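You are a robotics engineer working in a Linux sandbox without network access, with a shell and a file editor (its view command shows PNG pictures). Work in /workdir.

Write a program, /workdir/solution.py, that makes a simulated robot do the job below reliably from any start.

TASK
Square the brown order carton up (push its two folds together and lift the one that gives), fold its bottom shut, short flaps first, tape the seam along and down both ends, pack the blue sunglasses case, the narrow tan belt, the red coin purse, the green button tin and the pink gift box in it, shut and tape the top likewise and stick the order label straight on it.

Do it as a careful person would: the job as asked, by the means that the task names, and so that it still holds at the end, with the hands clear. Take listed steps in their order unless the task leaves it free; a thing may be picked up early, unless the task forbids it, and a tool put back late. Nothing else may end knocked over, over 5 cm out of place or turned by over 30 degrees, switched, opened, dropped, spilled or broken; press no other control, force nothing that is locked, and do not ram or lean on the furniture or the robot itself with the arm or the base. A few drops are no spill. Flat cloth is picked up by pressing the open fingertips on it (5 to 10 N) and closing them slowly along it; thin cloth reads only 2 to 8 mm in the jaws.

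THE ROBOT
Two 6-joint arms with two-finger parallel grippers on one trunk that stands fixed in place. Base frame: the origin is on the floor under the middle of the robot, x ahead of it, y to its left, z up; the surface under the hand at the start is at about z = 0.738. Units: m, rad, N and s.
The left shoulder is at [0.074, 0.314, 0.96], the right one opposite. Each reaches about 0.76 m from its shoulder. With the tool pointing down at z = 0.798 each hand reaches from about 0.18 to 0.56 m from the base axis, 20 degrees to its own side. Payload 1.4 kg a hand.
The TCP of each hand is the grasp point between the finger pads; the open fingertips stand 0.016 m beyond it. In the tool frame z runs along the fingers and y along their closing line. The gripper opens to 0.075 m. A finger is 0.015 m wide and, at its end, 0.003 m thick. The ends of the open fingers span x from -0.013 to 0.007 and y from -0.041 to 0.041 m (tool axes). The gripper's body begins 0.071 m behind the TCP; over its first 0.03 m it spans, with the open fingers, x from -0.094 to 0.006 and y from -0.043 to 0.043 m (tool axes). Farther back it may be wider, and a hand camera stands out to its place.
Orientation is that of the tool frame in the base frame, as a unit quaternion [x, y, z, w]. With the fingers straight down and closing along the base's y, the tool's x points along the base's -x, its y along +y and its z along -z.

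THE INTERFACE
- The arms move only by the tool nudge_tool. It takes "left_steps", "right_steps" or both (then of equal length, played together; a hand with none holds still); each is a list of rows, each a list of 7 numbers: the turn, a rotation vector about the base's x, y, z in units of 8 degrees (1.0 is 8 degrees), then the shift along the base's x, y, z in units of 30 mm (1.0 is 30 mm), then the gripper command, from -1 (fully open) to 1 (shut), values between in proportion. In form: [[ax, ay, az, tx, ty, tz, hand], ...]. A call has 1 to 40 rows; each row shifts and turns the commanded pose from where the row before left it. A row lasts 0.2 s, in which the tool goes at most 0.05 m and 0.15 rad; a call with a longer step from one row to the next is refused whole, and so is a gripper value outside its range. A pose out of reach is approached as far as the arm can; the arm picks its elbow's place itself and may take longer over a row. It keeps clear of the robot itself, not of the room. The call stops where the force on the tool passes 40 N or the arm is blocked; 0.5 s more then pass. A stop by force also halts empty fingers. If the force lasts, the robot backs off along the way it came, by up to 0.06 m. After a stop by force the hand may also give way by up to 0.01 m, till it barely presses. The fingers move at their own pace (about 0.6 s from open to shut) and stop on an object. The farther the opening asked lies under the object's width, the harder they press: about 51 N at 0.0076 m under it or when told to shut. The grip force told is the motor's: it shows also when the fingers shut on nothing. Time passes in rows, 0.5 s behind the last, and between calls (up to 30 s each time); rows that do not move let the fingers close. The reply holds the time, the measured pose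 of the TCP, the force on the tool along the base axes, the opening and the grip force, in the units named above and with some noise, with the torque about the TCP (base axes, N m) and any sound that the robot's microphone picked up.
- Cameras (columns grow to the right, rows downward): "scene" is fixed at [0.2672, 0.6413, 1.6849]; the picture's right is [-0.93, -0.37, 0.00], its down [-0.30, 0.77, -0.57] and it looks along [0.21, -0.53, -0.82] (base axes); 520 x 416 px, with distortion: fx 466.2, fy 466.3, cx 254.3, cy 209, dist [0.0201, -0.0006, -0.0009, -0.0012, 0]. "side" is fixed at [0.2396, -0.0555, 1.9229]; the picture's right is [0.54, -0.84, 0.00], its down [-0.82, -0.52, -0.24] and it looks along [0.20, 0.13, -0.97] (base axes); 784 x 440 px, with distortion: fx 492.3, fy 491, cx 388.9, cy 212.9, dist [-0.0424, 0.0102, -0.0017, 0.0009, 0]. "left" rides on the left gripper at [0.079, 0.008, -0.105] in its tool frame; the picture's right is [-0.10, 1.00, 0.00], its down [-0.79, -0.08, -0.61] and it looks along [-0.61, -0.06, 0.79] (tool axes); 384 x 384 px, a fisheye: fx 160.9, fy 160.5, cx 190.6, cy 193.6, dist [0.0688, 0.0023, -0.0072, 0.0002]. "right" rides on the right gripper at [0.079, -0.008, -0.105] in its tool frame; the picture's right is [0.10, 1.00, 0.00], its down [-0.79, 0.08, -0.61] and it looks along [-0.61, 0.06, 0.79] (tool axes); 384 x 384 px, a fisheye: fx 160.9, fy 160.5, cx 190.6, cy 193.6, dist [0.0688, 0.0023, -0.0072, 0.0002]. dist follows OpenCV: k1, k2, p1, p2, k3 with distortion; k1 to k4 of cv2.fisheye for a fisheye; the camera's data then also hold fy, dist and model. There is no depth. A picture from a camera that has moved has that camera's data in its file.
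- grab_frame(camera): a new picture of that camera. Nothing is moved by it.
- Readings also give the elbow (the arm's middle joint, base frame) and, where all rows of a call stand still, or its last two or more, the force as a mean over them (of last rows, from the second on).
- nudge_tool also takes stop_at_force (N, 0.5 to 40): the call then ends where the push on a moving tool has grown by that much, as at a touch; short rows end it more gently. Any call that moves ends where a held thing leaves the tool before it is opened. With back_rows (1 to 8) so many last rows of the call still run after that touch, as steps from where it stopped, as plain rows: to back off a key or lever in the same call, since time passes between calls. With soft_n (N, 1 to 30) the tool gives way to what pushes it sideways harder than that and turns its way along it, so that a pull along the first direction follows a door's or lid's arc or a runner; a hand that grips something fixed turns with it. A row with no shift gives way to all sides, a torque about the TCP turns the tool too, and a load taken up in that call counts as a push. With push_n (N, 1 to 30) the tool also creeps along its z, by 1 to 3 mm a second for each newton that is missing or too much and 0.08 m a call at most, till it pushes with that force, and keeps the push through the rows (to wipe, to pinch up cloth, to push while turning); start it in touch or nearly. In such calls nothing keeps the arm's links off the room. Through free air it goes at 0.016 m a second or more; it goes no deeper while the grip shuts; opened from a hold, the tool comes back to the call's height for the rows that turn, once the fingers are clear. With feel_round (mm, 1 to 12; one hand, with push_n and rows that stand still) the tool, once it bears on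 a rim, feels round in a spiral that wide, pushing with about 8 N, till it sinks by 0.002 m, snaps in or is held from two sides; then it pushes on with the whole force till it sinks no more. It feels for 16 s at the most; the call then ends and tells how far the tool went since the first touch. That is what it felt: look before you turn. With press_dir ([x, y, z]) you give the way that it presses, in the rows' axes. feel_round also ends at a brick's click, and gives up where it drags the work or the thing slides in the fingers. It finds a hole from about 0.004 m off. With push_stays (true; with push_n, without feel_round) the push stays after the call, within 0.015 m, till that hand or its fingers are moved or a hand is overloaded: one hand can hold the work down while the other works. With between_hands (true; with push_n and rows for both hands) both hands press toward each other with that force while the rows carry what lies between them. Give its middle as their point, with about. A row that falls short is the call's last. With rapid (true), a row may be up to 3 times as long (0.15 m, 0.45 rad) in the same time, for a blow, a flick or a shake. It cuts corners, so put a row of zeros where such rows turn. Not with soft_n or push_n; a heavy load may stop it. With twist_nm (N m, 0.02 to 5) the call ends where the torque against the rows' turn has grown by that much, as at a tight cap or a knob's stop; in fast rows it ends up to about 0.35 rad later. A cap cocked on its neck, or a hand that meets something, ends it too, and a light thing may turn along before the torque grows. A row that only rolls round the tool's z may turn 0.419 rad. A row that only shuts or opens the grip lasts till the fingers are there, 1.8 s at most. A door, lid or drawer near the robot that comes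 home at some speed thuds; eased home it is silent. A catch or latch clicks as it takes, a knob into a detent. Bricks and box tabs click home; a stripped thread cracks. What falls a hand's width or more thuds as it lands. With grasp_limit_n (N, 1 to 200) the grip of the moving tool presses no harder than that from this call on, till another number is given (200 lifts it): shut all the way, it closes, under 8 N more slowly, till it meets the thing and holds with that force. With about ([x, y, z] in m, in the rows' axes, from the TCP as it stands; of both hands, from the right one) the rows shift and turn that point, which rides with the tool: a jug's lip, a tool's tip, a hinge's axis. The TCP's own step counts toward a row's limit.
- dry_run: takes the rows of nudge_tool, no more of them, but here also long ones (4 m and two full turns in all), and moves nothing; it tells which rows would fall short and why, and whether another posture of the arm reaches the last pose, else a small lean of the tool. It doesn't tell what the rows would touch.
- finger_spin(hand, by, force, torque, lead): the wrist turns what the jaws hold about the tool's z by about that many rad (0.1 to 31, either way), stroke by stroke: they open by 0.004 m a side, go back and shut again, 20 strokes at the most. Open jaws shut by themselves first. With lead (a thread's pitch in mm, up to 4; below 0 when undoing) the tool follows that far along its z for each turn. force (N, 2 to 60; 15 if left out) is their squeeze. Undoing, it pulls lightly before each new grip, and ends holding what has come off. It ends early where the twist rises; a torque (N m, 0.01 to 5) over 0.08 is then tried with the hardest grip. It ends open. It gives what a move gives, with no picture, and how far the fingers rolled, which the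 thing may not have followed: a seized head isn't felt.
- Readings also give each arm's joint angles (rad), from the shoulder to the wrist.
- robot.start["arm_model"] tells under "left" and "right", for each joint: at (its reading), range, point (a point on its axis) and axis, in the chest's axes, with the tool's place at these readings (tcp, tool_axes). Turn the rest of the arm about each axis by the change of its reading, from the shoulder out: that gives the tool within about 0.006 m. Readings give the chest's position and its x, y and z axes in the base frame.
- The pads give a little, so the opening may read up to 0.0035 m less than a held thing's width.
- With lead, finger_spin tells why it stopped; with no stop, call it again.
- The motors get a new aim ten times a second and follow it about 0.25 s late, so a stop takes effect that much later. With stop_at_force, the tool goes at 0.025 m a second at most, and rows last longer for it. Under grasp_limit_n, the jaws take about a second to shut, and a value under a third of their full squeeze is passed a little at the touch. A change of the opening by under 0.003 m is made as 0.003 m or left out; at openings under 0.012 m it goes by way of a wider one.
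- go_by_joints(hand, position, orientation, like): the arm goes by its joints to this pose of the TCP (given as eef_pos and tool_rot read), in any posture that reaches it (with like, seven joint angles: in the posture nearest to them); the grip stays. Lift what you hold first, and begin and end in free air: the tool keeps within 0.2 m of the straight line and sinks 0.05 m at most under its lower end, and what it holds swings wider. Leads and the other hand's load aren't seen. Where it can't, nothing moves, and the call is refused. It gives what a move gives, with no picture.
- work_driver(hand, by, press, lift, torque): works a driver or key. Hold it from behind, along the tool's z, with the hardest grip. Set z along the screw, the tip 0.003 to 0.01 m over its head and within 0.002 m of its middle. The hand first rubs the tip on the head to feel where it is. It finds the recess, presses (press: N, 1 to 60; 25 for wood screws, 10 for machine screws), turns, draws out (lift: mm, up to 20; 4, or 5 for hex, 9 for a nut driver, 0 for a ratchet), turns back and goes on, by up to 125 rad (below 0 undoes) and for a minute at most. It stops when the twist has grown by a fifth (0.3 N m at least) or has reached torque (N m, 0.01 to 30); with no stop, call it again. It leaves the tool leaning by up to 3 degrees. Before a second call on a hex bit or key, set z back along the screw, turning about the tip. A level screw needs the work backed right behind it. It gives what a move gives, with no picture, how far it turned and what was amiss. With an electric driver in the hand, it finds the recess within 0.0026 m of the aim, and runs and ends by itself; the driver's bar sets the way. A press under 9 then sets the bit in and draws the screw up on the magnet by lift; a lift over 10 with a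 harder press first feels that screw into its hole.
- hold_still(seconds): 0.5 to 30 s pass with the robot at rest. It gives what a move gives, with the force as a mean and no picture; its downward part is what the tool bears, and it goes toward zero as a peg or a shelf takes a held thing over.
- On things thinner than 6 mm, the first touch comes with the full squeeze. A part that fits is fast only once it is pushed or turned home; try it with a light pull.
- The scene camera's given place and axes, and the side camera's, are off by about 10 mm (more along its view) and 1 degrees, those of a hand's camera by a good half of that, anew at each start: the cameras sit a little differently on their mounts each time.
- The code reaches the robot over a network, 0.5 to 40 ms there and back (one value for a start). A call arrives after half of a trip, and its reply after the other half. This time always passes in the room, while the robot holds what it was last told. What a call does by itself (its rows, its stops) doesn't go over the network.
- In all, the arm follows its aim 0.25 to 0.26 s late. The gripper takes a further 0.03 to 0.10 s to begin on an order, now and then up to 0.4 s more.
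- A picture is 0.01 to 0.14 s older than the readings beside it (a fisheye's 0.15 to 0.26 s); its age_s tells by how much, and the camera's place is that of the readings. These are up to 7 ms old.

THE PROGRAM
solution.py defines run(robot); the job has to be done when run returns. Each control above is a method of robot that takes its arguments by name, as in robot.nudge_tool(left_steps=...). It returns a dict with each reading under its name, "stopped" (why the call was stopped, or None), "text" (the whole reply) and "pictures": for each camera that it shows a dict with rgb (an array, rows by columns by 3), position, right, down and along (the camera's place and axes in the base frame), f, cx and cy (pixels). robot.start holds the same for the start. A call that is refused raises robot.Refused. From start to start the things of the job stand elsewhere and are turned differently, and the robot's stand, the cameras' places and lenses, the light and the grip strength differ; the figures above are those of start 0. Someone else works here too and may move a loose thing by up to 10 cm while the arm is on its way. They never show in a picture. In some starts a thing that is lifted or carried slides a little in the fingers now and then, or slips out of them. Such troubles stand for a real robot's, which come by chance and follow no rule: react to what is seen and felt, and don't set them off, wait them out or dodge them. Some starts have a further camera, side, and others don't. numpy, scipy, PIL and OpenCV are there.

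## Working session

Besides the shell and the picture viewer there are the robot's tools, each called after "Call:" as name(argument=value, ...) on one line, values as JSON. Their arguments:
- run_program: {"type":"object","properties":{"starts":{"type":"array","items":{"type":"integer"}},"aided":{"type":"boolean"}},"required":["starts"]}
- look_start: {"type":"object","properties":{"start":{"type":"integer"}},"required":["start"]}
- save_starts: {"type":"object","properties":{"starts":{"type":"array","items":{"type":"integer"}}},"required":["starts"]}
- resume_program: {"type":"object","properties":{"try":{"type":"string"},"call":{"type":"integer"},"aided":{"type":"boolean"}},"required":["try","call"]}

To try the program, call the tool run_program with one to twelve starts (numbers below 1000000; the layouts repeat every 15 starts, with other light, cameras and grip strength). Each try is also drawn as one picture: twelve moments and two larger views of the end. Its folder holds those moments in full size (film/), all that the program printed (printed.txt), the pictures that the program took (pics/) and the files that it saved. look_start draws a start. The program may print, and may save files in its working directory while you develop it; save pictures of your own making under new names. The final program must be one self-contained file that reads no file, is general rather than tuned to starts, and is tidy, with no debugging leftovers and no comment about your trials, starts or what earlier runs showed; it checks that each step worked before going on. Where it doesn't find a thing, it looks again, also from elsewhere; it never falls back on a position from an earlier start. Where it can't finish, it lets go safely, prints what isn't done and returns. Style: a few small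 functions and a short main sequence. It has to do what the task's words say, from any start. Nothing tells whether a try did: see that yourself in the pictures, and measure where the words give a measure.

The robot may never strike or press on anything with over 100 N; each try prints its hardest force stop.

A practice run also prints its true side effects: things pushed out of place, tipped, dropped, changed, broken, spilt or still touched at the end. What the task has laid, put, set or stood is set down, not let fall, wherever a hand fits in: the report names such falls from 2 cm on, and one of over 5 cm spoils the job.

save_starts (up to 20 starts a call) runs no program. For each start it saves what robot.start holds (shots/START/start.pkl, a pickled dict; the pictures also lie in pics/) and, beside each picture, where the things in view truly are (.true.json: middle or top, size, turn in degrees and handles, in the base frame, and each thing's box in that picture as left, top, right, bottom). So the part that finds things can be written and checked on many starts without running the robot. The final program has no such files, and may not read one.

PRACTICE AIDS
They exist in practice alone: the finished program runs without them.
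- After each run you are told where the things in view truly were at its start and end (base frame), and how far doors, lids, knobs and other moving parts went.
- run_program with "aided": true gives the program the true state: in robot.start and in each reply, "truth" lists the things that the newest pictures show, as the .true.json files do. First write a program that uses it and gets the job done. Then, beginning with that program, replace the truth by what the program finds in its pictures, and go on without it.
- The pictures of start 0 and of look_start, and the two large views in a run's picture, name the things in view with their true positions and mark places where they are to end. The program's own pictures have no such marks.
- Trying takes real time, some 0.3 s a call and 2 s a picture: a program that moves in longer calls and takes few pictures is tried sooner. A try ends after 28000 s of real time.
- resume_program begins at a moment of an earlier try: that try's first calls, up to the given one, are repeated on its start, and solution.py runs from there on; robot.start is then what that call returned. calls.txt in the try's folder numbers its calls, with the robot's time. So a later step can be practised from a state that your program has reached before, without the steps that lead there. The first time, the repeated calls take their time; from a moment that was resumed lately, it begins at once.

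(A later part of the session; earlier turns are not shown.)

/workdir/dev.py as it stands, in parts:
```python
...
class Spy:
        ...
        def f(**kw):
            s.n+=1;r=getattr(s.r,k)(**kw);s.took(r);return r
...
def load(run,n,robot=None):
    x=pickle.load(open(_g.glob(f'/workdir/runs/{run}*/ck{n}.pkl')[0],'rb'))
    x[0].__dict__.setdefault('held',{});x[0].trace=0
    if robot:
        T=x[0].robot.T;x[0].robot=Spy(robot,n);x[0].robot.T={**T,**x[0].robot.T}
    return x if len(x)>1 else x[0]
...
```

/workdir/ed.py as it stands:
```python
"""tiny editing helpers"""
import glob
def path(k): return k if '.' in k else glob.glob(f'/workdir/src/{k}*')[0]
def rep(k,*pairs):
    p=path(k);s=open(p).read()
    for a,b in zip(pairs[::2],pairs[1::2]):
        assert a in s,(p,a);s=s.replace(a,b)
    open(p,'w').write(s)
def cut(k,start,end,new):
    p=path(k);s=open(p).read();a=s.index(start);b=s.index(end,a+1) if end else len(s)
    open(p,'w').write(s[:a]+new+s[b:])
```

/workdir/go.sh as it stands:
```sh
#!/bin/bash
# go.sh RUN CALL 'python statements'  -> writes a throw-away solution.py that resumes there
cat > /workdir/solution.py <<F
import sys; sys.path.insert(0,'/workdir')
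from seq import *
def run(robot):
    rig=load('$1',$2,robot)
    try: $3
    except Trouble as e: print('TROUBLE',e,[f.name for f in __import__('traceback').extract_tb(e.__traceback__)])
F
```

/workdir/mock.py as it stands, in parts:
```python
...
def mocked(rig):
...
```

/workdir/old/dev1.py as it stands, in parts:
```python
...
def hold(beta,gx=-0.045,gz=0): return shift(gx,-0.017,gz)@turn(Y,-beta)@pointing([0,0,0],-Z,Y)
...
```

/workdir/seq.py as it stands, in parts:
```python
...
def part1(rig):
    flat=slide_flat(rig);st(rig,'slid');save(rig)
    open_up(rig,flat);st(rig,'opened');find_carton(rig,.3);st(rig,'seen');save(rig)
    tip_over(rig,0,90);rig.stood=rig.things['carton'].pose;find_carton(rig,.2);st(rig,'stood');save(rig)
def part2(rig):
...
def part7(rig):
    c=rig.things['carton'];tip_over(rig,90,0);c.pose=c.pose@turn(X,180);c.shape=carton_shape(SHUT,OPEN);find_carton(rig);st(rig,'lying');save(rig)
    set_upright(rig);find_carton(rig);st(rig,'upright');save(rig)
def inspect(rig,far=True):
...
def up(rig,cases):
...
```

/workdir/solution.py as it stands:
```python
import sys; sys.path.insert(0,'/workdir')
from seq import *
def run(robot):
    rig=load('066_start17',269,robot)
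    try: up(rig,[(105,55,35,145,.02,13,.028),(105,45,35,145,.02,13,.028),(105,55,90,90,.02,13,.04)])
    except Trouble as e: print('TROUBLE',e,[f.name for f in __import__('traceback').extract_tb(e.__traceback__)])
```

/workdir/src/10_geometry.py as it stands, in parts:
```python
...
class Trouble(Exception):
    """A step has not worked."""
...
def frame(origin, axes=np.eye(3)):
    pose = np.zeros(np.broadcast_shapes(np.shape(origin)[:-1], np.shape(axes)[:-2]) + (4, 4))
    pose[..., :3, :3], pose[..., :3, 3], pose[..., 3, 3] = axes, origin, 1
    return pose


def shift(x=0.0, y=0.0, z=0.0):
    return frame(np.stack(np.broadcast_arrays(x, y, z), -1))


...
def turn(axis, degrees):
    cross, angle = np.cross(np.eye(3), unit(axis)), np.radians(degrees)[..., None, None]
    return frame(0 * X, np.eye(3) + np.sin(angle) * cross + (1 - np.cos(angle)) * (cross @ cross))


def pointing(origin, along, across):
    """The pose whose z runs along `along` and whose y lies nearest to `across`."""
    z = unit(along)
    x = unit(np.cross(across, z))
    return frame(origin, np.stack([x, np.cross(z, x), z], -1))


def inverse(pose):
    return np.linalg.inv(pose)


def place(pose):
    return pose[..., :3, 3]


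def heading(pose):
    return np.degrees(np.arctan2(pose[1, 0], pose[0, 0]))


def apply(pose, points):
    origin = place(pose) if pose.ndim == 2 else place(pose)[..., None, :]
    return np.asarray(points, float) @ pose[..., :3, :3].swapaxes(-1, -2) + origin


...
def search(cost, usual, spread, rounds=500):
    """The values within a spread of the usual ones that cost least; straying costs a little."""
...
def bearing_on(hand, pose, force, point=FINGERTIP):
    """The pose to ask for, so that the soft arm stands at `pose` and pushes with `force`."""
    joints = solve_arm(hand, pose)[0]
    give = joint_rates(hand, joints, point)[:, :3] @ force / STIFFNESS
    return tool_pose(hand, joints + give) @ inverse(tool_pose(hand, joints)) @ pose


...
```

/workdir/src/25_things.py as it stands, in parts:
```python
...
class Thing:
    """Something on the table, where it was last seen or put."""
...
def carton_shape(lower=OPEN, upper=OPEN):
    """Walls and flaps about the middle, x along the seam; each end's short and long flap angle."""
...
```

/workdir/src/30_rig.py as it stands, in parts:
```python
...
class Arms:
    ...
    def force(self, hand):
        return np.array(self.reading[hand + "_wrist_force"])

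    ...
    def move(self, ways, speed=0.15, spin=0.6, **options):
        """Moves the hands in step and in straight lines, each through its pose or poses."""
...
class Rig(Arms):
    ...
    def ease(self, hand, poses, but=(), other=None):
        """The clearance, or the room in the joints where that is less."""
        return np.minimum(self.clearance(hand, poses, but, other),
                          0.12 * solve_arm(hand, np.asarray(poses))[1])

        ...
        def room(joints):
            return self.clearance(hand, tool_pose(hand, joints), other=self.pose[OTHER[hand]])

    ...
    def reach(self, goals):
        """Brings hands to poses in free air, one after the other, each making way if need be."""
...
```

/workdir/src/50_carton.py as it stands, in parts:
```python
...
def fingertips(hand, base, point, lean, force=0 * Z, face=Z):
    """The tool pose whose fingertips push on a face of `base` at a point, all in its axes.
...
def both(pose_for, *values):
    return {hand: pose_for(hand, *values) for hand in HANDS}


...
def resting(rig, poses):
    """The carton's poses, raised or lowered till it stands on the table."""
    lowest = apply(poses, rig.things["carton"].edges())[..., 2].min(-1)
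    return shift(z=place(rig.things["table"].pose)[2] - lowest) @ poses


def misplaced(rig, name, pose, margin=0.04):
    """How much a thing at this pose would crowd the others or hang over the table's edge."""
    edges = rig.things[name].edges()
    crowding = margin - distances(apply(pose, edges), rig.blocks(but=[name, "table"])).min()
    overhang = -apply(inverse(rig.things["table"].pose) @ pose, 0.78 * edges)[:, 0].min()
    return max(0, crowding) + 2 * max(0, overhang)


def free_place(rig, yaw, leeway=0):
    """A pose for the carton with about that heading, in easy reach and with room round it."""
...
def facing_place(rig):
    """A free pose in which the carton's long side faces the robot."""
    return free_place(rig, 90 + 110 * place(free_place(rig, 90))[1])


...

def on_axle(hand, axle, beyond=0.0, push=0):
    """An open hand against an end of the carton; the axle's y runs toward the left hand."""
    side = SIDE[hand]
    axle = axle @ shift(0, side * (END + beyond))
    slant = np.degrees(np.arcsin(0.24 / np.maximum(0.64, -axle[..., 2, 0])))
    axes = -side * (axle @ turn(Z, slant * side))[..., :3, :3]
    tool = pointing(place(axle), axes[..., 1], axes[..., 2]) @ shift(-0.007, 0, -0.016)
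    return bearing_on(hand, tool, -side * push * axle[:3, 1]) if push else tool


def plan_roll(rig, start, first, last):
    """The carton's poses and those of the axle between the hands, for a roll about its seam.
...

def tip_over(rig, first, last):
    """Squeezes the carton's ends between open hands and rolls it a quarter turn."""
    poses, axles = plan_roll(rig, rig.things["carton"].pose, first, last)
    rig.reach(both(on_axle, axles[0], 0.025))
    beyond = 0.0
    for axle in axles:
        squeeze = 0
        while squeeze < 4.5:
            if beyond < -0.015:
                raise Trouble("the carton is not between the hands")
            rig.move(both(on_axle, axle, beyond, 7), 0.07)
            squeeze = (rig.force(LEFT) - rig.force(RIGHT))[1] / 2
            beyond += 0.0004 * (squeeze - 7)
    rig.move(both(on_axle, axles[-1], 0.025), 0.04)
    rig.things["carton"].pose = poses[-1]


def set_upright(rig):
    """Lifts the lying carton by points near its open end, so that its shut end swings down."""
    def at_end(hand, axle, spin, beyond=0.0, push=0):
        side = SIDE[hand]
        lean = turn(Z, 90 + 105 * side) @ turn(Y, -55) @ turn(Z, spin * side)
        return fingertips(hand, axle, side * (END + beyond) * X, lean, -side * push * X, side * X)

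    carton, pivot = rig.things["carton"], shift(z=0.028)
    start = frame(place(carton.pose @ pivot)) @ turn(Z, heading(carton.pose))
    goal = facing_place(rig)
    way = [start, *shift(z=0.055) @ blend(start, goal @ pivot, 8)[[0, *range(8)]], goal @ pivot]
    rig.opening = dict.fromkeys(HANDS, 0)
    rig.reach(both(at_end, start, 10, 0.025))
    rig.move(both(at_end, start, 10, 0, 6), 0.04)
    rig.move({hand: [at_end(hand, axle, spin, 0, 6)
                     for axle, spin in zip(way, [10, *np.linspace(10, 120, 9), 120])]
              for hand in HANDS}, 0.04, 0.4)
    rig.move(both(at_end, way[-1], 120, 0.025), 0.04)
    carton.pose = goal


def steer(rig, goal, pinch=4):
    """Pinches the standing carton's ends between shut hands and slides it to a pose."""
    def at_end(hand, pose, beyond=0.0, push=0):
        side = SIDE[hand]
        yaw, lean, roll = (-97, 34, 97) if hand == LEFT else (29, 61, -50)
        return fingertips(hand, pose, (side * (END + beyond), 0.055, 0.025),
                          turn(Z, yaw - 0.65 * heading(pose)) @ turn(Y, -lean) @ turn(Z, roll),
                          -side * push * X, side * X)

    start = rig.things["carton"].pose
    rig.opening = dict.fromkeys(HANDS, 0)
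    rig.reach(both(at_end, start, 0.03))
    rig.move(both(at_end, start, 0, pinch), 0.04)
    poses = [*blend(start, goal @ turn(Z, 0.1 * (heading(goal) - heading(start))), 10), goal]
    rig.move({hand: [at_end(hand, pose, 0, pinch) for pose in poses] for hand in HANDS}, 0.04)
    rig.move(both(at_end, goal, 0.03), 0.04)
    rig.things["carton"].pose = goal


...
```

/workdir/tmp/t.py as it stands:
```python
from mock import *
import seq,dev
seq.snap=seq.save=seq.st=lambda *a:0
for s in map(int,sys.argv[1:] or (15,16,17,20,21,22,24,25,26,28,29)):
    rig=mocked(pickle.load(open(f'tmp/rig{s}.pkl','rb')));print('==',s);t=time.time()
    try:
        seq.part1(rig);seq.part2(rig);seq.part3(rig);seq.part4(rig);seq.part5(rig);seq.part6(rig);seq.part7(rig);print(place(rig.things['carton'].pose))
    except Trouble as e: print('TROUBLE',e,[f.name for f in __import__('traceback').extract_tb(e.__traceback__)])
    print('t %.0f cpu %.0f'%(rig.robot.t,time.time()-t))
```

Call:
resume_program(try="066_start17", call=269, aided=true)

```text
start 17: the program ran to its end; ended at 576 s after 28 calls; force stops 0; side effects: none; picture: runs/071_start17/film.png
truly, at the start (base frame, m): brown order carton middle [0.393, 0.117, 0.738], turned -79.0 degrees; blue sunglasses case middle [0.454, 0.428, 0.757], turned 132.0 degrees; brown order carton inside top [0.349, 0.109, 0.824], turned -79.0 degrees; narrow tan belt middle [0.422, 0.337, 0.754], turned 129.0 degrees; red coin purse middle [0.495, 0.513, 0.752], turned 134.0 degrees; green button tin middle [0.359, 0.415, 0.751], turned 149.0 degrees; pink gift box middle [0.555, 0.439, 0.755], turned 123.0 degrees; order label middle [0.429, -0.47, 0.811], turned -97.0 degrees; brown order carton back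 bottom flap middle [0.332, -0.067, 0.747], turned to 0.0 degrees (shut 90.0, open 0.0); brown order carton front bottom flap middle [0.301, 0.099, 0.738], turned to 0.0 degrees (shut 90.0, open 0.0); brown order carton left bottom flap middle [0.298, 0.135, 0.744], turned to 0.0 degrees (shut 90.0, open 0.0); brown order carton back wall middle [0.425, -0.05, 0.747], turned to 178.0 degrees (shut 90.0, open 0.0); brown order carton left wall middle [0.387, 0.151, 0.744], turned to 2.0 degrees (shut 90.0, open 0.0); brown order carton back top flap middle [0.517, -0.033, 0.747], turned to 0.0 degrees (shut 90.0, open 0.0); brown order carton front top flap middle [0.486, 0.134, 0.738], turned to 0.0 degrees (shut 90.0, open 0.0); brown order carton left top flap middle [0.475, 0.168, 0.744], turned to 0.0 degrees (shut 90.0, open 0.0)
truly, at the end (base frame, m): brown order carton middle [0.591, 0.086, 0.788], turned -85.0 degrees; blue sunglasses case middle [0.454, 0.428, 0.757], turned 132.0 degrees; brown order carton inside top [0.505, 0.08, 0.744], turned -85.0 degrees; narrow tan belt middle [0.422, 0.337, 0.754], turned 129.0 degrees; red coin purse middle [0.495, 0.513, 0.752], turned 134.0 degrees; green button tin middle [0.359, 0.415, 0.751], turned 149.0 degrees; pink gift box middle [0.555, 0.439, 0.755], turned 123.0 degrees; order label middle [0.429, -0.47, 0.811], turned -97.0 degrees; brown order carton right top flap middle [0.515, -0.045, 0.878], turned to -0.0 degrees (shut 90.0, open 0.0); brown order carton left top flap middle [0.495, 0.198, 0.878], turned to 0.0 degrees (shut 90.0, open 0.0); brown order carton left wall middle [0.495, 0.198, 0.788], turned to 87.8 degrees (shut 90.0, open 0.0); brown order carton right wall middle [0.514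, -0.045, 0.788], turned to 87.8 degrees (shut 90.0, open 0.0); brown order carton left bottom flap middle [0.5, 0.155, 0.741], turned to 89.9 degrees (shut 90.0, open 0.0); brown order carton right bottom flap middle [0.51, -0.002, 0.741], turned to 89.9 degrees (shut 90.0, open 0.0); brown order carton back top flap middle [0.419, 0.066, 0.882], turned to 0.4 degrees (shut 90.0, open 0.0); brown order carton back wall middle [0.418, 0.066, 0.788], turned to 92.2 degrees (shut 90.0, open 0.0)
truly, parts that move: brown order carton back bottom flap turns from 90 (shut) to 0 (open) degrees: 0 at the start, 0 to 90.3 on the way, 90.2 at the end; brown order carton front bottom flap turns from 90 (shut) to 0 (open) degrees: 0 at the start, 0 to 90.2 on the way, 90.2 at the end; brown order carton left bottom flap turns from 90 (shut) to 0 (open) degrees: 0 at the start, 0 to 90.6 on the way, 89.9 at the end; brown order carton back wall turns from 90 (shut) to 0 (open) degrees: 178 at the start, 92.2 to 178 on the way, 92.2 at the end; brown order carton left wall turns from 90 (shut) to 0 (open) degrees: 2 at the start, 2 to 87.8 on the way, 87.8 at the end; brown order carton back top flap turns from 90 (shut) to 0 (open) degrees: 0 at the start, 0 to 0.4 on the way, 0.4 at the end; brown order carton front top flap turns from 90 (shut) to 0 (open) degrees: 0 at the start, 0 to 0 on the way, 0 at the end; brown order carton left top flap turns from 90 (shut) to 0 (open) degrees: 0 at the start, 0 to 0 on the way, 0 at the end
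(105, 55, 35, 145, 0.02, 13, 0.028) 13/11:0 9/8:8 8/10:29 10/9:0 8/9:0 10/9:0 9/9:0
(105, 45, 35, 145, 0.02, 13, 0.028) 15/13:0 9/8:14 9/10:1 10/9:13 9/8:0 12/10:0 11/11:0
(105, 55, 90, 90, 0.02, 13, 0.04) 11/11:0 10/9:15 9/10:58 11/9:58 10/10:57 10/10:57 9/9:81
```

```bash
cd /workdir && cat > tmp/e.py <<'E'
from ed import *
cut('seq.py','def up(',None,'')
cut('50','def set_upright','def steer','''def set_upright(rig):
    """Lifts the lying carton by a point near the rim of each end, so that its bottom swings down."""
    def at_end(hand, axle, beyond=0.0, push=0):
        side = SIDE[hand]
        lean = turn(Z, 90 + 105 * side) @ turn(Y, -55) @ turn(Z, 90 * side)
        return fingertips(hand, axle, side * (END + 0.006 + beyond) * X, lean,
                          -side * push * X, side * X)

    carton = rig.things["carton"]
    start = frame(apply(carton.pose, 0.037 * Z) - 0.015 * Z) @ turn(Z, heading(carton.pose))
    goal = free_place(rig, heading(start))
    end = goal @ shift(0, -0.015, 0.035)
    way = [start, *shift(z=0.055) @ [start, end @ shift(z=-0.015)], end]
    rig.opening = dict.fromkeys(HANDS, 0.02)
    rig.reach(both(at_end, start, 0.025))
    rig.move({hand: [at_end(hand, axle, 0, 14) for axle in way] for hand in HANDS}, 0.03)
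    rig.move(both(at_end, end, 0.025), 0.02)
    carton.pose = goal


''')
rep('seq.py',"    set_upright(rig)","def part8(rig):\n    set_upright(rig)")
rep('tmp/t.py',"seq.part7(rig);","seq.part7(rig);seq.part8(rig);")
E
./py tmp/e.py; ./go.sh 066_start17 269 'rig.trace=1;part8(rig)'; (./py tmp/t.py > tmp/t.out 2>&1 &)
```

```text
(no output)
```

Call:
resume_program(try="066_start17", call=269, aided=true)

```text
start 17: the program ran to its end; ended at 539 s after 10 calls; force stops 0; side effects: none; picture: runs/072_start17/film.png
truly, at the start (base frame, m): brown order carton middle [0.393, 0.117, 0.738], turned -79.0 degrees; blue sunglasses case middle [0.454, 0.428, 0.757], turned 132.0 degrees; brown order carton inside top [0.349, 0.109, 0.824], turned -79.0 degrees; narrow tan belt middle [0.422, 0.337, 0.754], turned 129.0 degrees; red coin purse middle [0.495, 0.513, 0.752], turned 134.0 degrees; green button tin middle [0.359, 0.415, 0.751], turned 149.0 degrees; pink gift box middle [0.555, 0.439, 0.755], turned 123.0 degrees; order label middle [0.429, -0.47, 0.811], turned -97.0 degrees; brown order carton back bottom flap middle [0.332, -0.067, 0.747], turned to 0.0 degrees (shut 90.0, open 0.0); brown order carton front bottom flap middle [0.301, 0.099, 0.738], turned to 0.0 degrees (shut 90.0, open 0.0); brown order carton left bottom flap middle [0.298, 0.135, 0.744], turned to 0.0 degrees (shut 90.0, open 0.0); brown order carton back wall middle [0.425, -0.05, 0.747], turned to 178.0 degrees (shut 90.0, open 0.0); brown order carton left wall middle [0.387, 0.151, 0.744], turned to 2.0 degrees (shut 90.0, open 0.0); brown order carton back top flap middle [0.517, -0.033, 0.747], turned to 0.0 degrees (shut 90.0, open 0.0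); brown order carton front top flap middle [0.486, 0.134, 0.738], turned to 0.0 degrees (shut 90.0, open 0.0); brown order carton left top flap middle [0.475, 0.168, 0.744], turned to 0.0 degrees (shut 90.0, open 0.0)
truly, at the end (base frame, m): brown order carton middle [0.431, 0.03, 0.738], turned -85.0 degrees; blue sunglasses case middle [0.454, 0.428, 0.757], turned 132.0 degrees; brown order carton inside top [0.387, 0.026, 0.824], turned -85.0 degrees; narrow tan belt middle [0.422, 0.337, 0.754], turned 129.0 degrees; red coin purse middle [0.495, 0.513, 0.752], turned 134.0 degrees; green button tin middle [0.359, 0.415, 0.751], turned 149.0 degrees; pink gift box middle [0.555, 0.439, 0.755], turned 123.0 degrees; order label middle [0.429, -0.47, 0.811], turned -97.0 degrees; brown order carton left wall middle [0.421, 0.148, 0.825], turned to 87.8 degrees (shut 90.0, open 0.0); brown order carton right wall middle [0.442, -0.094, 0.824], turned to 87.8 degrees (shut 90.0, open 0.0); brown order carton left top flap middle [0.51, 0.156, 0.825], turned to -0.0 degrees (shut 90.0, open 0.0); brown order carton left bottom flap middle [0.378, 0.101, 0.823], turned to 90.6 degrees (shut 90.0, open 0.0); brown order carton back wall middle [0.432, 0.024, 0.911], turned to 92.2 degrees (shut 90.0, open 0.0); brown order carton right bottom flap middle [0.392, -0.056, 0.826], turned to 90.0 degrees (shut 90.0, open 0.0); brown order carton right top flap middle [0.532, -0.086, 0.824], turned to 0.0 degrees (shut 90.0, open 0.0); brown order carton back bottom flap middle [0.381, 0.019, 0.868], turned to 90.2 degrees (shut 90.0, open 0.0)
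truly, parts that move: brown order carton back bottom flap turns from 90 (shut) to 0 (open) degrees: 0 at the start, 0 to 90.3 on the way, 90.2 at the end; brown order carton front bottom flap turns from 90 (shut) to 0 (open) degrees: 0 at the start, 0 to 90.2 on the way, 90.2 at the end; brown order carton left bottom flap turns from 90 (shut) to 0 (open) degrees: 0 at the start, 0 to 90.6 on the way, 90.6 at the end; brown order carton back wall turns from 90 (shut) to 0 (open) degrees: 178 at the start, 92.2 to 178 on the way, 92.2 at the end; brown order carton left wall turns from 90 (shut) to 0 (open) degrees: 2 at the start, 2 to 87.8 on the way, 87.8 at the end; brown order carton back top flap turns from 90 (shut) to 0 (open) degrees: 0 at the start, 0 to 0.4 on the way, 0.4 at the end; brown order carton front top flap turns from 90 (shut) to 0 (open) degrees: 0 at the start, 0 to 0.8 on the way, 0.8 at the end; brown order carton left top flap turns from 90 (shut) to 0 (open) degrees: 0 at the start, 0 to 0 on the way, -0 at the end
270 _go2 L[0 0 1] R[ 1 -1  0] | bbf=90 fbf=90 lbf=90 lw=87 [0.461, 0.074, 0.738] -84.0 0 
271 _go2 L[-1  0  0] R[-3  0  1] | bbf=90 fbf=90 lbf=90 lw=87 rbf=90 [0.461, 0.074, 0.738] -84.0 0 
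272 set_upright L[-1 10  0] R[ 1 -9  0] | bbf=90 lbf=90 lw=87 rbf=90 [0.437, 0.029, 0.747] -84.0 4 
273 set_upright L[-2 -1  1] R[0 1 0] | bbf=90 lbf=90 lw=87 rbf=90 [0.431, 0.03, 0.738] -85.0 0 
274 _go2 L[ 0 -1 -2] R[-1  1  0] | bbf=90 fbf=90 rbf=90 [0.431, 0.03, 0.738] -85.0 0 
277 _go2 L[-1  0 -1] R[ 0  0 -1] | bbf=90 lbf=90 lw=87 rbf=90 [0.431, 0.03, 0.738] -85.0 0 
  see 279 carton 0.71  [0.46  0.026] 93  moved 21 err [ 36   8 -36] [-6.5 89.8  0.2]
279 upright L[-1  0 -1] R[ 1  0 -1] | bbf=90 lbf=90 lw=87 rbf=90 [0.431, 0.03, 0.738] -85.0 0 
CK 279 t=539
```

```bash
cd /workdir && cat >> seq.py <<'E'
def uptest(rig,cases):
    def at_end(hand, axle, beyond=0.0, push=0):
        side = SIDE[hand]
        lean = turn(Z, 90 + yw * side) @ turn(Y, -ln) @ turn(Z, spin * side)
        ahead=abs((lean@DOWN)[0,1])*op/2
        return fingertips(hand, axle, side * (END + beyond+ahead) * X, lean, -side * push * X, side * X)
    carton=rig.things["carton"];last=None
    start = frame(place(carton.pose @ shift(z=.014))) @ turn(Z, heading(carton.pose))
    for yw,ln,spin,op,push,wait in cases:
        rig.opening = dict.fromkeys(HANDS, op);o=[]
        rig.reach(both(at_end, start, 0.025))
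        rig.move(both(at_end,start,0,push),.04)
        if wait: rig.wait(wait)
        for z in (.02,0,.02,0,.02,0):
            rig.move(both(at_end,shift(z=z)@start,0,push),.04)
            if z and rig.robot.now: o.append('%d/%d:%d'%(rig.force(LEFT)[1],-rig.force(RIGHT)[1],1000*rig.robot.now['brown order carton']['centre'][2]-738))
        print(yw,ln,spin,op,push,wait,*o)
        rig.move(both(at_end, start, 0.025), 0.04)
CASES=[(125,77,90,0,7,0),(125,77,90,.02,7,0),(125,77,90,.02,4,0),(140,77,90,.02,6,0),(140,77,90,0,6,0),(112,77,90,.02,6,0),(125,74,90,.02,6,0),(125,70,90,.02,6,0),(125,65,90,.02,6,0),(125,55,90,.02,6,0),(125,55,90,.02,6,3),(125,55,90,0,7,3),(105,55,90,.02,13,0),(105,55,90,.02,13,2),(105,55,10,0,13,2),(125,77,90,0,7,0)]
E
cat > tmp/u.py <<'E'
from mock import *
import seq
rig=mocked(load('066',269));seq.uptest(rig,seq.CASES)
E
./py tmp/u.py | grep -v "^1"; cat tmp/t.out | grep -v "^t \|^\[" | tr '\n' ' ' | cut -c1-1500;  ./go.sh 066_start17 269 'uptest(rig,CASES)'
```

```text
!! reach ['move', 'uptest', '<module>'] left 4 5 0.01 [-0.115  0.822  2.582 -1.525  0.789  1.367]
!! reach ['move', 'uptest', '<module>'] left 2 3 0.01 [-0.115  0.822  2.582 -1.525  0.789  1.367]
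!! reach ['move', 'uptest', '<module>'] left 2 3 0.01 [-0.115  0.822  2.582 -1.525  0.789  1.367]
!! reach ['move', 'uptest', '<module>'] left 2 3 0.01 [-0.115  0.822  2.582 -1.525  0.789  1.367]
!! reach ['move', 'uptest', '<module>'] left 0 5 0.02 [-0.135  0.82   2.581 -1.517  0.782  1.358]
!! reach ['move', 'uptest', '<module>'] left 4 5 0.01 [-0.11   0.823  2.582 -1.528  0.794  1.369]
!! reach ['move', 'uptest', '<module>'] left 2 3 0.01 [-0.11   0.823  2.582 -1.528  0.794  1.369]
!! reach ['move', 'uptest', '<module>'] left 2 3 0.01 [-0.11   0.823  2.582 -1.528  0.794  1.369]
!! reach ['move', 'uptest', '<module>'] left 2 3 0.01 [-0.11   0.823  2.582 -1.528  0.794  1.369]
!! reach ['move', 'uptest', '<module>'] left 0 5 0.02 [-0.129  0.821  2.581 -1.52   0.787  1.361]
```

Call:
resume_program(try="066_start17", call=269, aided=true)

```text
start 17: the program ran to its end; ended at 749 s after 164 calls; force stops 0; side effects: none; picture: runs/073_start17/film.png
truly, at the start (base frame, m): brown order carton middle [0.393, 0.117, 0.738], turned -79.0 degrees; blue sunglasses case middle [0.454, 0.428, 0.757], turned 132.0 degrees; brown order carton inside top [0.349, 0.109, 0.824], turned -79.0 degrees; narrow tan belt middle [0.422, 0.337, 0.754], turned 129.0 degrees; red coin purse middle [0.495, 0.513, 0.752], turned 134.0 degrees; green button tin middle [0.359, 0.415, 0.751], turned 149.0 degrees; pink gift box middle [0.555, 0.439, 0.755], turned 123.0 degrees; order label middle [0.429, -0.47, 0.811], turned -97.0 degrees; brown order carton back bottom flap middle [0.332, -0.067, 0.747], turned to 0.0 degrees (shut 90.0, open 0.0); brown order carton front bottom flap middle [0.301, 0.099, 0.738], turned to 0.0 degrees (shut 90.0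, open 0.0); brown order carton left bottom flap middle [0.298, 0.135, 0.744], turned to 0.0 degrees (shut 90.0, open 0.0); brown order carton back wall middle [0.425, -0.05, 0.747], turned to 178.0 degrees (shut 90.0, open 0.0); brown order carton left wall middle [0.387, 0.151, 0.744], turned to 2.0 degrees (shut 90.0, open 0.0); brown order carton back top flap middle [0.517, -0.033, 0.747], turned to 0.0 degrees (shut 90.0, open 0.0); brown order carton front top flap middle [0.486, 0.134, 0.738], turned to 0.0 degrees (shut 90.0, open 0.0); brown order carton left top flap middle [0.475, 0.168, 0.744], turned to 0.0 degrees (shut 90.0, open 0.0)
truly, at the end (base frame, m): brown order carton middle [0.467, 0.075, 0.738], turned -85.0 degrees; blue sunglasses case middle [0.454, 0.428, 0.757], turned 132.0 degrees; brown order carton inside top [0.422, 0.071, 0.824], turned -85.0 degrees; narrow tan belt middle [0.422, 0.337, 0.754], turned 129.0 degrees; red coin purse middle [0.495, 0.513, 0.752], turned 134.0 degrees; green button tin middle [0.359, 0.415, 0.751], turned 149.0 degrees; pink gift box middle [0.555, 0.439, 0.755], turned 123.0 degrees; order label middle [0.429, -0.47, 0.811], turned -97.0 degrees; brown order carton left wall middle [0.456, 0.194, 0.825], turned to 87.7 degrees (shut 90.0, open 0.0); brown order carton right wall middle [0.478, -0.049, 0.824], turned to 87.7 degrees (shut 90.0, open 0.0); brown order carton left bottom flap middle [0.414, 0.146, 0.823], turned to 90.5 degrees (shut 90.0, open 0.0); brown order carton right bottom flap middle [0.427, -0.01, 0.826], turned to 89.9 degrees (shut 90.0, open 0.0); brown order carton right top flap middle [0.567, -0.041, 0.824], turned to 0.0 degrees (shut 90.0, open 0.0); brown order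 carton left top flap middle [0.546, 0.202, 0.825], turned to -0.0 degrees (shut 90.0, open 0.0); brown order carton back bottom flap middle [0.417, 0.064, 0.868], turned to 90.0 degrees (shut 90.0, open 0.0); brown order carton front bottom flap middle [0.416, 0.071, 0.781], turned to 90.0 degrees (shut 90.0, open 0.0)
truly, parts that move: brown order carton back bottom flap turns from 90 (shut) to 0 (open) degrees: 0 at the start, 0 to 90.3 on the way, 90 at the end; brown order carton front bottom flap turns from 90 (shut) to 0 (open) degrees: 0 at the start, 0 to 90.2 on the way, 90 at the end; brown order carton left bottom flap turns from 90 (shut) to 0 (open) degrees: 0 at the start, 0 to 90.6 on the way, 90.5 at the end; brown order carton back wall turns from 90 (shut) to 0 (open) degrees: 178 at the start, 92.2 to 178 on the way, 92.3 at the end; brown order carton left wall turns from 90 (shut) to 0 (open) degrees: 2 at the start, 2 to 87.8 on the way, 87.7 at the end; brown order carton back top flap turns from 90 (shut) to 0 (open) degrees: 0 at the start, 0 to 0.4 on the way, 0.4 at the end; brown order carton front top flap turns from 90 (shut) to 0 (open) degrees: 0 at the start, 0 to 0.8 on the way, 0.8 at the end; brown order carton left top flap turns from 90 (shut) to 0 (open) degrees: 0 at the start, 0 to 0 on the way, -0 at the end
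125 77 90 0 7 0 2/2:17 2/3:17 2/2:16
125 77 90 0.02 7 0 3/3:16 3/3:16 4/2:17
125 77 90 0.02 4 0 0/1:17 0/1:13 0/0:16
!! reach 302 left 4 5 0.01 [-0.115  0.822  2.582 -1.525  0.789  1.367]
!! reach 304 left 2 3 0.01 [-0.115  0.822  2.582 -1.525  0.789  1.367]
!! reach 306 left 2 3 0.01 [-0.115  0.822  2.582 -1.525  0.789  1.367]
!! reach 308 left 2 3 0.01 [-0.115  0.822  2.582 -1.525  0.789  1.367]
140 77 90 0.02 6 0 3/4:0 3/4:0 4/3:0
!! reach 309 left 0 5 0.02 [-0.135  0.82   2.581 -1.517  0.782  1.358]
!! reach 312 left 4 5 0.01 [-0.11   0.823  2.582 -1.528  0.794  1.369]
!! reach 314 left 2 3 0.01 [-0.11   0.823  2.582 -1.528  0.794  1.369]
!! reach 316 left 2 3 0.01 [-0.11   0.823  2.582 -1.528  0.794  1.369]
!! reach 318 left 2 3 0.01 [-0.11   0.823  2.582 -1.528  0.794  1.369]
140 77 90 0 6 0 4/3:0 4/3:0 3/3:0
!! reach 319 left 0 5 0.02 [-0.129  0.821  2.581 -1.52   0.787  1.361]
112 77 90 0.02 6 0 2/2:17 1/1:16 0/0:16
125 74 90 0.02 6 0 3/1:16 2/2:16 2/2:16
125 70 90 0.02 6 0 3/2:0 3/3:0 3/2:0
125 65 90 0.02 6 0 2/3:0 3/2:0 3/2:0
125 55 90 0.02 6 0 2/3:7 2/3:3 3/3:8
125 55 90 0.02 6 3 3/4:8 3/3:1 3/4:6
125 55 90 0 7 3 2/4:0 4/3:0 4/4:0
105 55 90 0.02 13 0 9/10:14 9/10:13 10/10:14
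105 55 90 0.02 13 2 10/10:13 9/8:13 9/9:13
105 55 10 0 13 2 10/10:0 7/9:0 9/9:0
125 77 90 0 7 0 4/4:17 1/1:16 3/3:16
```

```bash
cd /workdir && cat > tmp/e.py <<'E'
from ed import *
cut('seq.py','def uptest(',None,'')
cut('50','def tip_over','def steer','''def carry_between(rig, pose_for, axles):
    """Carries the carton between both hands, keeping up the squeeze on its ends."""
    rig.reach(both(pose_for, axles[0], 0.025))
    beyond = 0.0
    for axle in axles:
        squeeze = 0
        while squeeze < 4:
            if beyond < -0.015:
                raise Trouble("the carton is not between the hands")
            rig.move(both(pose_for, axle, beyond, 7), 0.07)
            squeeze = (rig.force(LEFT) - rig.force(RIGHT))[1] / 2
            beyond += 0.0004 * (squeeze - 6.5)
    rig.move(both(pose_for, axles[-1], 0.025), 0.04)


def tip_over(rig, first, last):
    """Rolls the carton a quarter turn between open hands."""
    poses, axles = plan_roll(rig, rig.things["carton"].pose, first, last)
    carry_between(rig, on_axle, axles)
    rig.things["carton"].pose = poses[-1]


def set_upright(rig):
    """Lifts the lying carton by a point near the rim of each end, so that its bottom swings down."""
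    def at_end(hand, axle, beyond=0.0, push=0):
        side = SIDE[hand]
        lean = turn(Z, 90 + 116 * side) @ turn(Y, -77) @ turn(Z, 90 * side)
        return fingertips(hand, axle, side * (END + beyond) * X, lean, -side * push * X, side * X)

    carton, goal = rig.things["carton"], facing_place(rig)
    start = frame(apply(carton.pose, 0.04 * Z) - 0.012 * Z) @ turn(Z, heading(carton.pose))
    end = goal @ shift(0, -0.012, 0.04)
    rig.opening = dict.fromkeys(HANDS, 0)
    carry_between(rig, at_end, [start, shift(z=0.055) @ start, shift(z=0.04) @ end, end])
    carton.pose = goal


''')
E
./py tmp/e.py; ./go.sh 066_start17 269 'rig.trace=1;part8(rig)'; cat tmp/t.out | grep -v "^t \|^\[" | cut -c1-130
```

```text
== 15
== 16
== 17
== 20
!! reach ['move', 'open_up', 'part1'] right 1 2 0.01 [0.466 0.737 0.75  1.53  1.651 0.463]
== 21
== 22
== 24
== 25
== 26
== 28
== 29
```

Call:
resume_program(try="066_start17", call=269, aided=true)

```text
start 17: the program ran to its end; ended at 538 s after 15 calls; force stops 0; side effects: none; picture: runs/074_start17/film.png
truly, at the start (base frame, m): brown order carton middle [0.393, 0.117, 0.738], turned -79.0 degrees; blue sunglasses case middle [0.454, 0.428, 0.757], turned 132.0 degrees; brown order carton inside top [0.349, 0.109, 0.824], turned -79.0 degrees; narrow tan belt middle [0.422, 0.337, 0.754], turned 129.0 degrees; red coin purse middle [0.495, 0.513, 0.752], turned 134.0 degrees; green button tin middle [0.359, 0.415, 0.751], turned 149.0 degrees; pink gift box middle [0.555, 0.439, 0.755], turned 123.0 degrees; order label middle [0.429, -0.47, 0.811], turned -97.0 degrees; brown order carton back bottom flap middle [0.332, -0.067, 0.747], turned to 0.0 degrees (shut 90.0, open 0.0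); brown order carton front bottom flap middle [0.301, 0.099, 0.738], turned to 0.0 degrees (shut 90.0, open 0.0); brown order carton left bottom flap middle [0.298, 0.135, 0.744], turned to 0.0 degrees (shut 90.0, open 0.0); brown order carton back wall middle [0.425, -0.05, 0.747], turned to 178.0 degrees (shut 90.0, open 0.0); brown order carton left wall middle [0.387, 0.151, 0.744], turned to 2.0 degrees (shut 90.0, open 0.0); brown order carton back top flap middle [0.517, -0.033, 0.747], turned to 0.0 degrees (shut 90.0, open 0.0); brown order carton front top flap middle [0.486, 0.134, 0.738], turned to 0.0 degrees (shut 90.0, open 0.0); brown order carton left top flap middle [0.475, 0.168, 0.744], turned to 0.0 degrees (shut 90.0, open 0.0)
truly, at the end (base frame, m): brown order carton middle [0.434, 0.029, 0.738], turned -85.0 degrees; blue sunglasses case middle [0.454, 0.428, 0.757], turned 132.0 degrees; brown order carton inside top [0.39, 0.026, 0.824], turned -85.0 degrees; narrow tan belt middle [0.422, 0.337, 0.754], turned 129.0 degrees; red coin purse middle [0.495, 0.513, 0.752], turned 134.0 degrees; green button tin middle [0.359, 0.415, 0.751], turned 149.0 degrees; pink gift box middle [0.555, 0.439, 0.755], turned 123.0 degrees; order label middle [0.429, -0.47, 0.811], turned -97.0 degrees; brown order carton left wall middle [0.424, 0.148, 0.825], turned to 87.8 degrees (shut 90.0, open 0.0); brown order carton right wall middle [0.444, -0.095, 0.824], turned to 87.8 degrees (shut 90.0, open 0.0); brown order carton right bottom flap middle [0.394, -0.056, 0.826], turned to 90.0 degrees (shut 90.0, open 0.0); brown order carton left bottom flap middle [0.382, 0.101, 0.823], turned to 90.3 degrees (shut 90.0, open 0.0); brown order carton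 left top flap middle [0.514, 0.155, 0.825], turned to -0.0 degrees (shut 90.0, open 0.0); brown order carton back wall middle [0.435, 0.023, 0.911], turned to 92.2 degrees (shut 90.0, open 0.0); brown order carton back bottom flap middle [0.384, 0.019, 0.868], turned to 90.3 degrees (shut 90.0, open 0.0); brown order carton right top flap middle [0.534, -0.088, 0.824], turned to 0.0 degrees (shut 90.0, open 0.0)
truly, parts that move: brown order carton back bottom flap turns from 90 (shut) to 0 (open) degrees: 0 at the start, 0 to 90.3 on the way, 90.3 at the end; brown order carton front bottom flap turns from 90 (shut) to 0 (open) degrees: 0 at the start, 0 to 90.2 on the way, 90.2 at the end; brown order carton left bottom flap turns from 90 (shut) to 0 (open) degrees: 0 at the start, 0 to 90.6 on the way, 90.3 at the end; brown order carton back wall turns from 90 (shut) to 0 (open) degrees: 178 at the start, 92.2 to 178 on the way, 92.2 at the end; brown order carton left wall turns from 90 (shut) to 0 (open) degrees: 2 at the start, 2 to 87.8 on the way, 87.8 at the end; brown order carton back top flap turns from 90 (shut) to 0 (open) degrees: 0 at the start, 0 to 0.4 on the way, 0.4 at the end; brown order carton front top flap turns from 90 (shut) to 0 (open) degrees: 0 at the start, 0 to 0.8 on the way, 0.8 at the end; brown order carton left top flap turns from 90 (shut) to 0 (open) degrees: 0 at the start, 0 to 0 on the way, -0 at the end
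270 _go2 L[0 1 2] R[ 1 -1  0] | bbf=90 fbf=90 lbf=90 lw=87 [0.461, 0.074, 0.738] -84.0 0 
271 _go2 L[-1  0  1] R[-2  0  2] | bbf=90 fbf=90 lbf=90 lw=87 rbf=90 [0.461, 0.074, 0.738] -84.0 0 
272 carry_between L[-1  6  2] R[ 0 -4  1] | bbf=90 fbf=90 lbf=90 lw=87 rbf=90 [0.462, 0.075, 0.738] -84.0 0 
273 carry_between L[ 0  3 -2] R[ 3 -3 -2] | bbf=90 fbf=90 lbf=90 lw=87 rbf=90 [0.463, 0.075, 0.789] -84.0 0 
274 carry_between L[ 0  4 -2] R[ 1 -3 -2] | bbf=90 fbf=90 lbf=90 lw=87 rbf=90 [0.463, 0.074, 0.788] -84.0 0 
275 carry_between L[-1  5 -2] R[-1 -6  0] | bbf=90 fbf=90 lbf=90 lw=87 rbf=90 [0.465, 0.074, 0.788] -84.0 0 
276 carry_between L[ 1  5 -2] R[ 1 -5 -2] | bbf=90 fbf=90 lbf=90 lw=87 rbf=90 [0.428, 0.03, 0.788] -85.0 1 
277 carry_between L[0 5 1] R[ 0 -6  2] | bbf=90 fbf=90 lbf=90 lw=87 rbf=90 [0.43, 0.03, 0.75] -85.0 1 
278 carry_between L[ 0  0 -2] R[ 1  0 -2] | bbf=90 lbf=90 lw=87 rbf=90 [0.434, 0.029, 0.738] -85.0 0 
279 _go2 L[ 0  0 -1] R[ 0  1 -2] | bbf=90 fbf=90 rbf=90 [0.434, 0.029, 0.738] -85.0 0 
282 _go2 L[ 0  0 -1] R[ 2 -1  1] | bbf=90 lbf=90 lw=87 rbf=90 [0.434, 0.029, 0.738] -85.0 0 
  see 284 carton 0.64  [0.463 0.023] 93  moved 23 err [ 36   6 -36] [-5.9 89.8  0.5]
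284 upright L[-1  0 -1] R[ 1 -1  0] | bbf=90 lbf=90 lw=87 rbf=90 [0.434, 0.029, 0.738] -85.0 0 
CK 284 t=538
```

```bash
cd /workdir && cat > tmp/u.py <<'E'
from mock import *
def shut(hand,pts,yaw,az,spins,beyond=0):
    side=SIDE[hand];B=frame(pts)@turn(Z,yaw)
    return B@shift(side*(END+beyond))@turn(Z,90+az*side)@turn(Y,-76)@turn(Z,spins*side)@DOWN@inverse(FINGERTIP)
for s in (15,16,17,20,21,22,24,25,26,28,29):
    rig=mocked(pickle.load(open(f'tmp/rig{s}.pkl','rb')));c=rig.things['carton']=Thing(carton_shape(SHUT,OPEN),np.eye(4))
    def plan(x0,y0,yaw0,x,y,yaw,phase,gx,gz):
        P=resting(rig,shift(np.linspace(x0,x,7),np.linspace(y0,y,7))@turn(Z,np.linspace(yaw0,yaw,7))@turn(Y,np.linspace(90,0,7))@turn(Z,90))
        return P,P@turn(Z,-90)@shift(gx,0,gz)@turn(Y,phase)
    out=[]
    for mode in(0,1):
        rig.opening=dict.fromkeys(HANDS,[.04,0][mode])
        def cost(*v):
            P,ax=plan(*v)
            if mode: f=lambda h,b:shut(h,place(ax),90+np.linspace(v[2],v[5],7),100+v[6]/2,np.linspace(-10,90,7),b)
            else: f=lambda h,b:on_axle(h,ax,b)
            e=min(rig.ease(h,[*f(h,0),*f(h,.025)[[0,-1]]],['carton']).min() for h in HANDS)
            return misplaced(rig,'carton',P[0],.02)+misplaced(rig,'carton',P[-1],.02)+max(0,.03-e)
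        v=search(cost,(.44,0,0,.44,0,0,20,-.045,.03),(.05,.15,12,.06,.15,12,20,.02,.01),600);out.append('%.0f %s'%(1000*(.03-cost(*v)),v.round(2)))
    print(s,*out,sep='\n   ')
E
./py tmp/u.py
```

```text
15
   23 [ 0.41  0.05  4.78  0.46  0.04  4.51 22.28 -0.06  0.03]
   30 [ 0.44  0.    0.    0.44  0.    0.   20.   -0.04  0.03]
16
   22 [ 0.4  -0.02 -1.2   0.45 -0.01  2.24 24.71 -0.04  0.03]
   30 [ 0.44 -0.02  1.16  0.44  0.    0.81 20.29 -0.05  0.03]
17
   16 [ 0.41  0.03  3.34  0.39  0.06  5.89 28.85 -0.06  0.04]
   30 [  0.41  -0.01 -10.23   0.45   0.05   2.32  30.1   -0.06   0.04]
20
   6 [ 0.43  0.03  1.89  0.49  0.08  2.93  4.09 -0.04  0.04]
   30 [ 0.44  0.04  1.41  0.44  0.01  4.4  23.14 -0.06  0.03]
21
   13 [ 0.4   0.08  8.79  0.4   0.14  9.62 26.71 -0.05  0.03]
   25 [ 0.44  0.05  1.75  0.43  0.11  3.79 21.67 -0.06  0.03]
22
   20 [ 0.41  0.    0.03  0.44  0.07  7.21 26.01 -0.06  0.03]
   30 [ 0.43  0.02 -0.39  0.45 -0.01 -2.5  23.04 -0.04  0.03]
24
   17 [ 0.39  0.01  1.62  0.4   0.1   8.07 29.7  -0.06  0.03]
   30 [ 0.41  0.   -7.31  0.46  0.1  11.18 20.55 -0.06  0.03]
25
   8 [ 0.44  0.04  4.39  0.5   0.12 11.33 23.26 -0.05  0.04]
   30 [ 0.46  0.13  2.86  0.45  0.12  8.86 33.21 -0.06  0.03]
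26
   17 [ 0.42  0.02  2.75  0.46  0.11  2.26 27.2  -0.06  0.03]
   30 [ 0.44  0.09  0.6   0.45  0.06  4.31 24.91 -0.05  0.03]
28
   21 [ 0.41 -0.   -0.84  0.46  0.06  4.63 21.84 -0.05  0.04]
   30 [ 0.44  0.04  0.28  0.44  0.01 -0.33 20.25 -0.05  0.03]
29
   12 [  0.39  -0.1  -12.     0.43  -0.1   -8.65  29.3   -0.04   0.04]
   30 [ 0.44  0.   -0.14  0.45  0.02  0.29 24.92 -0.06  0.04]
```

```bash
cd /workdir && cat > tmp/e.py <<'E'
from ed import *
cut('50','def on_axle','def steer','''def spread_on(hand, axle, roll, slant, beyond=0.0, push=0):
    """An open hand that holds an end of the untaped carton square while it rolls with it."""
    side = SIDE[hand]
    axle = axle @ shift(0, side * (END + beyond)) @ turn(Y, roll + slant)
    lean = np.degrees(np.arcsin(0.24 / np.maximum(0.64, -axle[..., 2, 0])))
    axes = -side * (axle @ turn(Z, lean * side))[..., :3, :3]
    tool = pointing(place(axle), axes[..., 1], axes[..., 2]) @ shift(-0.007, 0, -0.016)
    return bearing_on(hand, tool, -side * push * axle[:3, 1]) if push else tool


def shut_on(hand, axle, roll, slant, beyond=0.0, push=0):
    """A shut hand that twirls an end of the taped carton, and needs less room."""
    side = SIDE[hand]
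    tool = (axle @ shift(0, side * (END + 0.002 + beyond)) @ turn(Z, side * (100 + slant / 2))
            @ turn(Y, -76) @ turn(Z, side * (90 - 1.1 * roll)) @ DOWN @ inverse(FINGERTIP))
    return bearing_on(hand, tool, -side * push * axle[:3, 1]) if push else tool


def plan_roll(rig, hold, first, last):
    """The carton's last pose, and the axle's poses, rolls and slant on the way there.

    The axle's y runs toward the left hand. With a growing roll the top goes away from the robot.
    """
    def plan(x, y, yaw, slant, grip_x, grip_z):
        poses = resting(rig, shift(x, y) @ turn(Z, yaw) @ turn(Y, rolls[2:-1]) @ own)
        way = [start, *(shift(z=0.018) @ [start, *poses]), shift(z=0.002) @ poses[-1]]
        return poses[-1], way @ inverse(own) @ shift(grip_x, 0, grip_z) @ turn(Y, -rolls), rolls, slant

    def cost(*values):
        end, *way = plan(*values)
        ease = min(rig.ease(hand, [*hold(hand, *way), *hold(hand, *way, 0.025)[[0, -1]]],
                            ["carton"]).min() for hand in HANDS)
        return misplaced(rig, "carton", end, 0.02) + max(0, 0.02 - ease)

    start, rolls = rig.things["carton"].pose, np.r_[first, first, np.linspace(first, last, 7), last]
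    own = inverse(frame(place(start)) @ turn(Z, heading(start) - 90) @ turn(Y, first)) @ start
    return plan(*search(cost, (0.44, 0, 0, 20, 0, 0.022), (0.05, 0.15, 12, 20, 0.04, 0.02)))


def tip_over(rig, hold, first, last):
    """Squeezes the carton's ends between both hands and rolls it a quarter turn about its seam."""
    rig.opening = dict.fromkeys(HANDS, 0.055 * (hold is spread_on))
    end, axles, rolls, slant = plan_roll(rig, hold, first, last)
    rig.reach(both(hold, axles[0], first, slant, 0.025))
    beyond = 0.0
    for axle, roll in zip(axles, rolls):
        squeeze = 0
        while squeeze < 4.5:
            if beyond < -0.015:
                raise Trouble("the carton is not between the hands")
            rig.move(both(hold, axle, roll, slant, beyond, 7), 0.07)
            squeeze = (rig.force(LEFT) - rig.force(RIGHT))[1] / 2
            beyond += 0.0004 * (squeeze - 7)
    rig.move(both(hold, axles[-1], last, slant, 0.025), 0.04)
    rig.things["carton"].pose = end


''')
rep('seq.py','tip_over(rig,0,90)','tip_over(rig,spread_on,0,90)','tip_over(rig,90,0)','tip_over(rig,shut_on,90,0)','set_upright(rig)','tip_over(rig,shut_on,90,0)')
E
./py tmp/e.py; cat > tmp/u.py <<'E'
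from mock import *
import dev
_s=dev.search
def s2(cost,*a):
    v=_s(cost,*a)
    if len(v)==6: print('  %.0f %s'%(1000*(.02-cost(*v)),v.round(2)),end='')
    return v
dev.search=s2
for s in (15,16,17,20,21,22,24,25,26,28,29):
    rig=mocked(pickle.load(open(f'tmp/rig{s}.pkl','rb')));c=rig.things['carton']=Thing(carton_shape(OPEN,SHUT),np.eye(4));c.pose=facing_place(rig)@shift(.01,.01)@turn(Z,4);rig.opening=dict.fromkeys(HANDS,0)
    print('\n',s,end='');c.pose=plan_roll(rig,shut_on,90,0)[0];c.pose=plan_roll(rig,shut_on,90,0)[0]
E
./py tmp/u.py
```

```text
 15  -169 [ 0.44 -0.    0.32  0.    0.02  0.  ]  -151 [ 0.44  0.   -0.23  0.   -0.02  0.  ]
 16  -170 [ 0.44 -0.01  0.16  0.    0.03  0.  ]  -154 [ 0.44  0.   -1.6   0.   -0.01  0.  ]
 17  -169 [0.44 0.   0.26 0.   0.02 0.  ]  -151 [ 0.44 -0.   -0.12  0.   -0.02  0.  ]
 20  -170 [ 0.44 -0.01  0.42  0.    0.03  0.  ]  -154 [ 0.43 -0.    0.03  0.   -0.01  0.  ]
 21  -214 [ 0.42  0.05 -1.34  0.    0.03  0.  ]  -189 [ 0.42  0.04 -0.19  0.   -0.01  0.  ]
 22  -170 [ 0.44  0.01 -0.09  0.    0.03  0.  ]  -154 [ 0.43 -0.   -0.08  0.   -0.01  0.  ]
 24  -169 [ 0.44 -0.    0.11  0.    0.02  0.  ]  -147 [ 0.44  0.   -0.52  0.   -0.01  0.  ]
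 25  -170 [ 0.44  0.   -0.32  0.    0.03  0.  ]  -149 [ 0.44 -0.   -0.68  0.   -0.01  0.  ]
 26  -169 [ 0.44 -0.   -0.4   0.    0.02  0.  ]  -152 [ 0.44  0.    0.27  0.   -0.02  0.  ]
 28  -170 [ 0.44 -0.   -0.15  0.    0.03  0.  ]  -150 [ 0.44 -0.   -0.38  0.   -0.01  0.  ]
 29  -152 [0.44 0.   0.1  0.   0.03 0.  ]  -151 [ 0.43 -0.01 -0.02  0.   -0.01  0.  ]
```

```bash
cd /workdir && sed -i 's/turn(Z, side \* (100 + slant \/ 2))/turn(Z, side * (slant \/ 2 - 80))/' src/50* && ./py tmp/u.py; ./go.sh 066_start17 248 'rig.trace=2;part7(rig);part8(rig)'
```

```text
 15  20 [ 0.44  0.    0.   20.    0.    0.02]  20 [ 0.44  0.01 -0.19 20.52 -0.01  0.02]
 16  20 [ 0.44  0.    0.   20.    0.    0.02]  20 [ 0.44  0.   -0.06 27.3  -0.04  0.02]
 17  20 [ 0.44 -0.01  0.2  20.37 -0.02  0.02]  -8 [ 0.44 -0.   -0.35 20.18 -0.04  0.02]
 20  20 [ 0.44  0.    0.68 20.06 -0.01  0.02]  20 [ 0.42 -0.07 -5.86 40.   -0.04  0.  ]
 21  20 [ 0.44  0.06 -1.23 21.65 -0.01  0.02]  10 [ 0.44  0.04 -0.08  1.01 -0.04  0.03]
 22  20 [ 0.44  0.    0.74 23.26 -0.01  0.02]  15 [ 0.44 -0.    0.   40.   -0.04  0.03]
 24  20 [ 0.44 -0.    0.55 20.76 -0.02  0.02]  5 [ 0.45  0.09 -0.07 37.14 -0.04  0.  ]
 25  20 [ 0.44 -0.01 -0.36 21.23 -0.02  0.02]  -8 [ 0.44 -0.01  0.04 20.1  -0.04  0.02]
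 26  20 [ 0.44 -0.   -0.06 19.41 -0.01  0.02]  9 [ 0.44  0.    0.26  9.53 -0.04  0.02]
 28  20 [ 0.44  0.    0.   20.    0.    0.02]  5 [ 0.44  0.   -0.31 19.86 -0.04  0.02]
 29  20 [ 0.44  0.    0.01 19.67 -0.    0.02]  11 [ 0.44 -0.   -0.16 19.79 -0.04  0.02]
```

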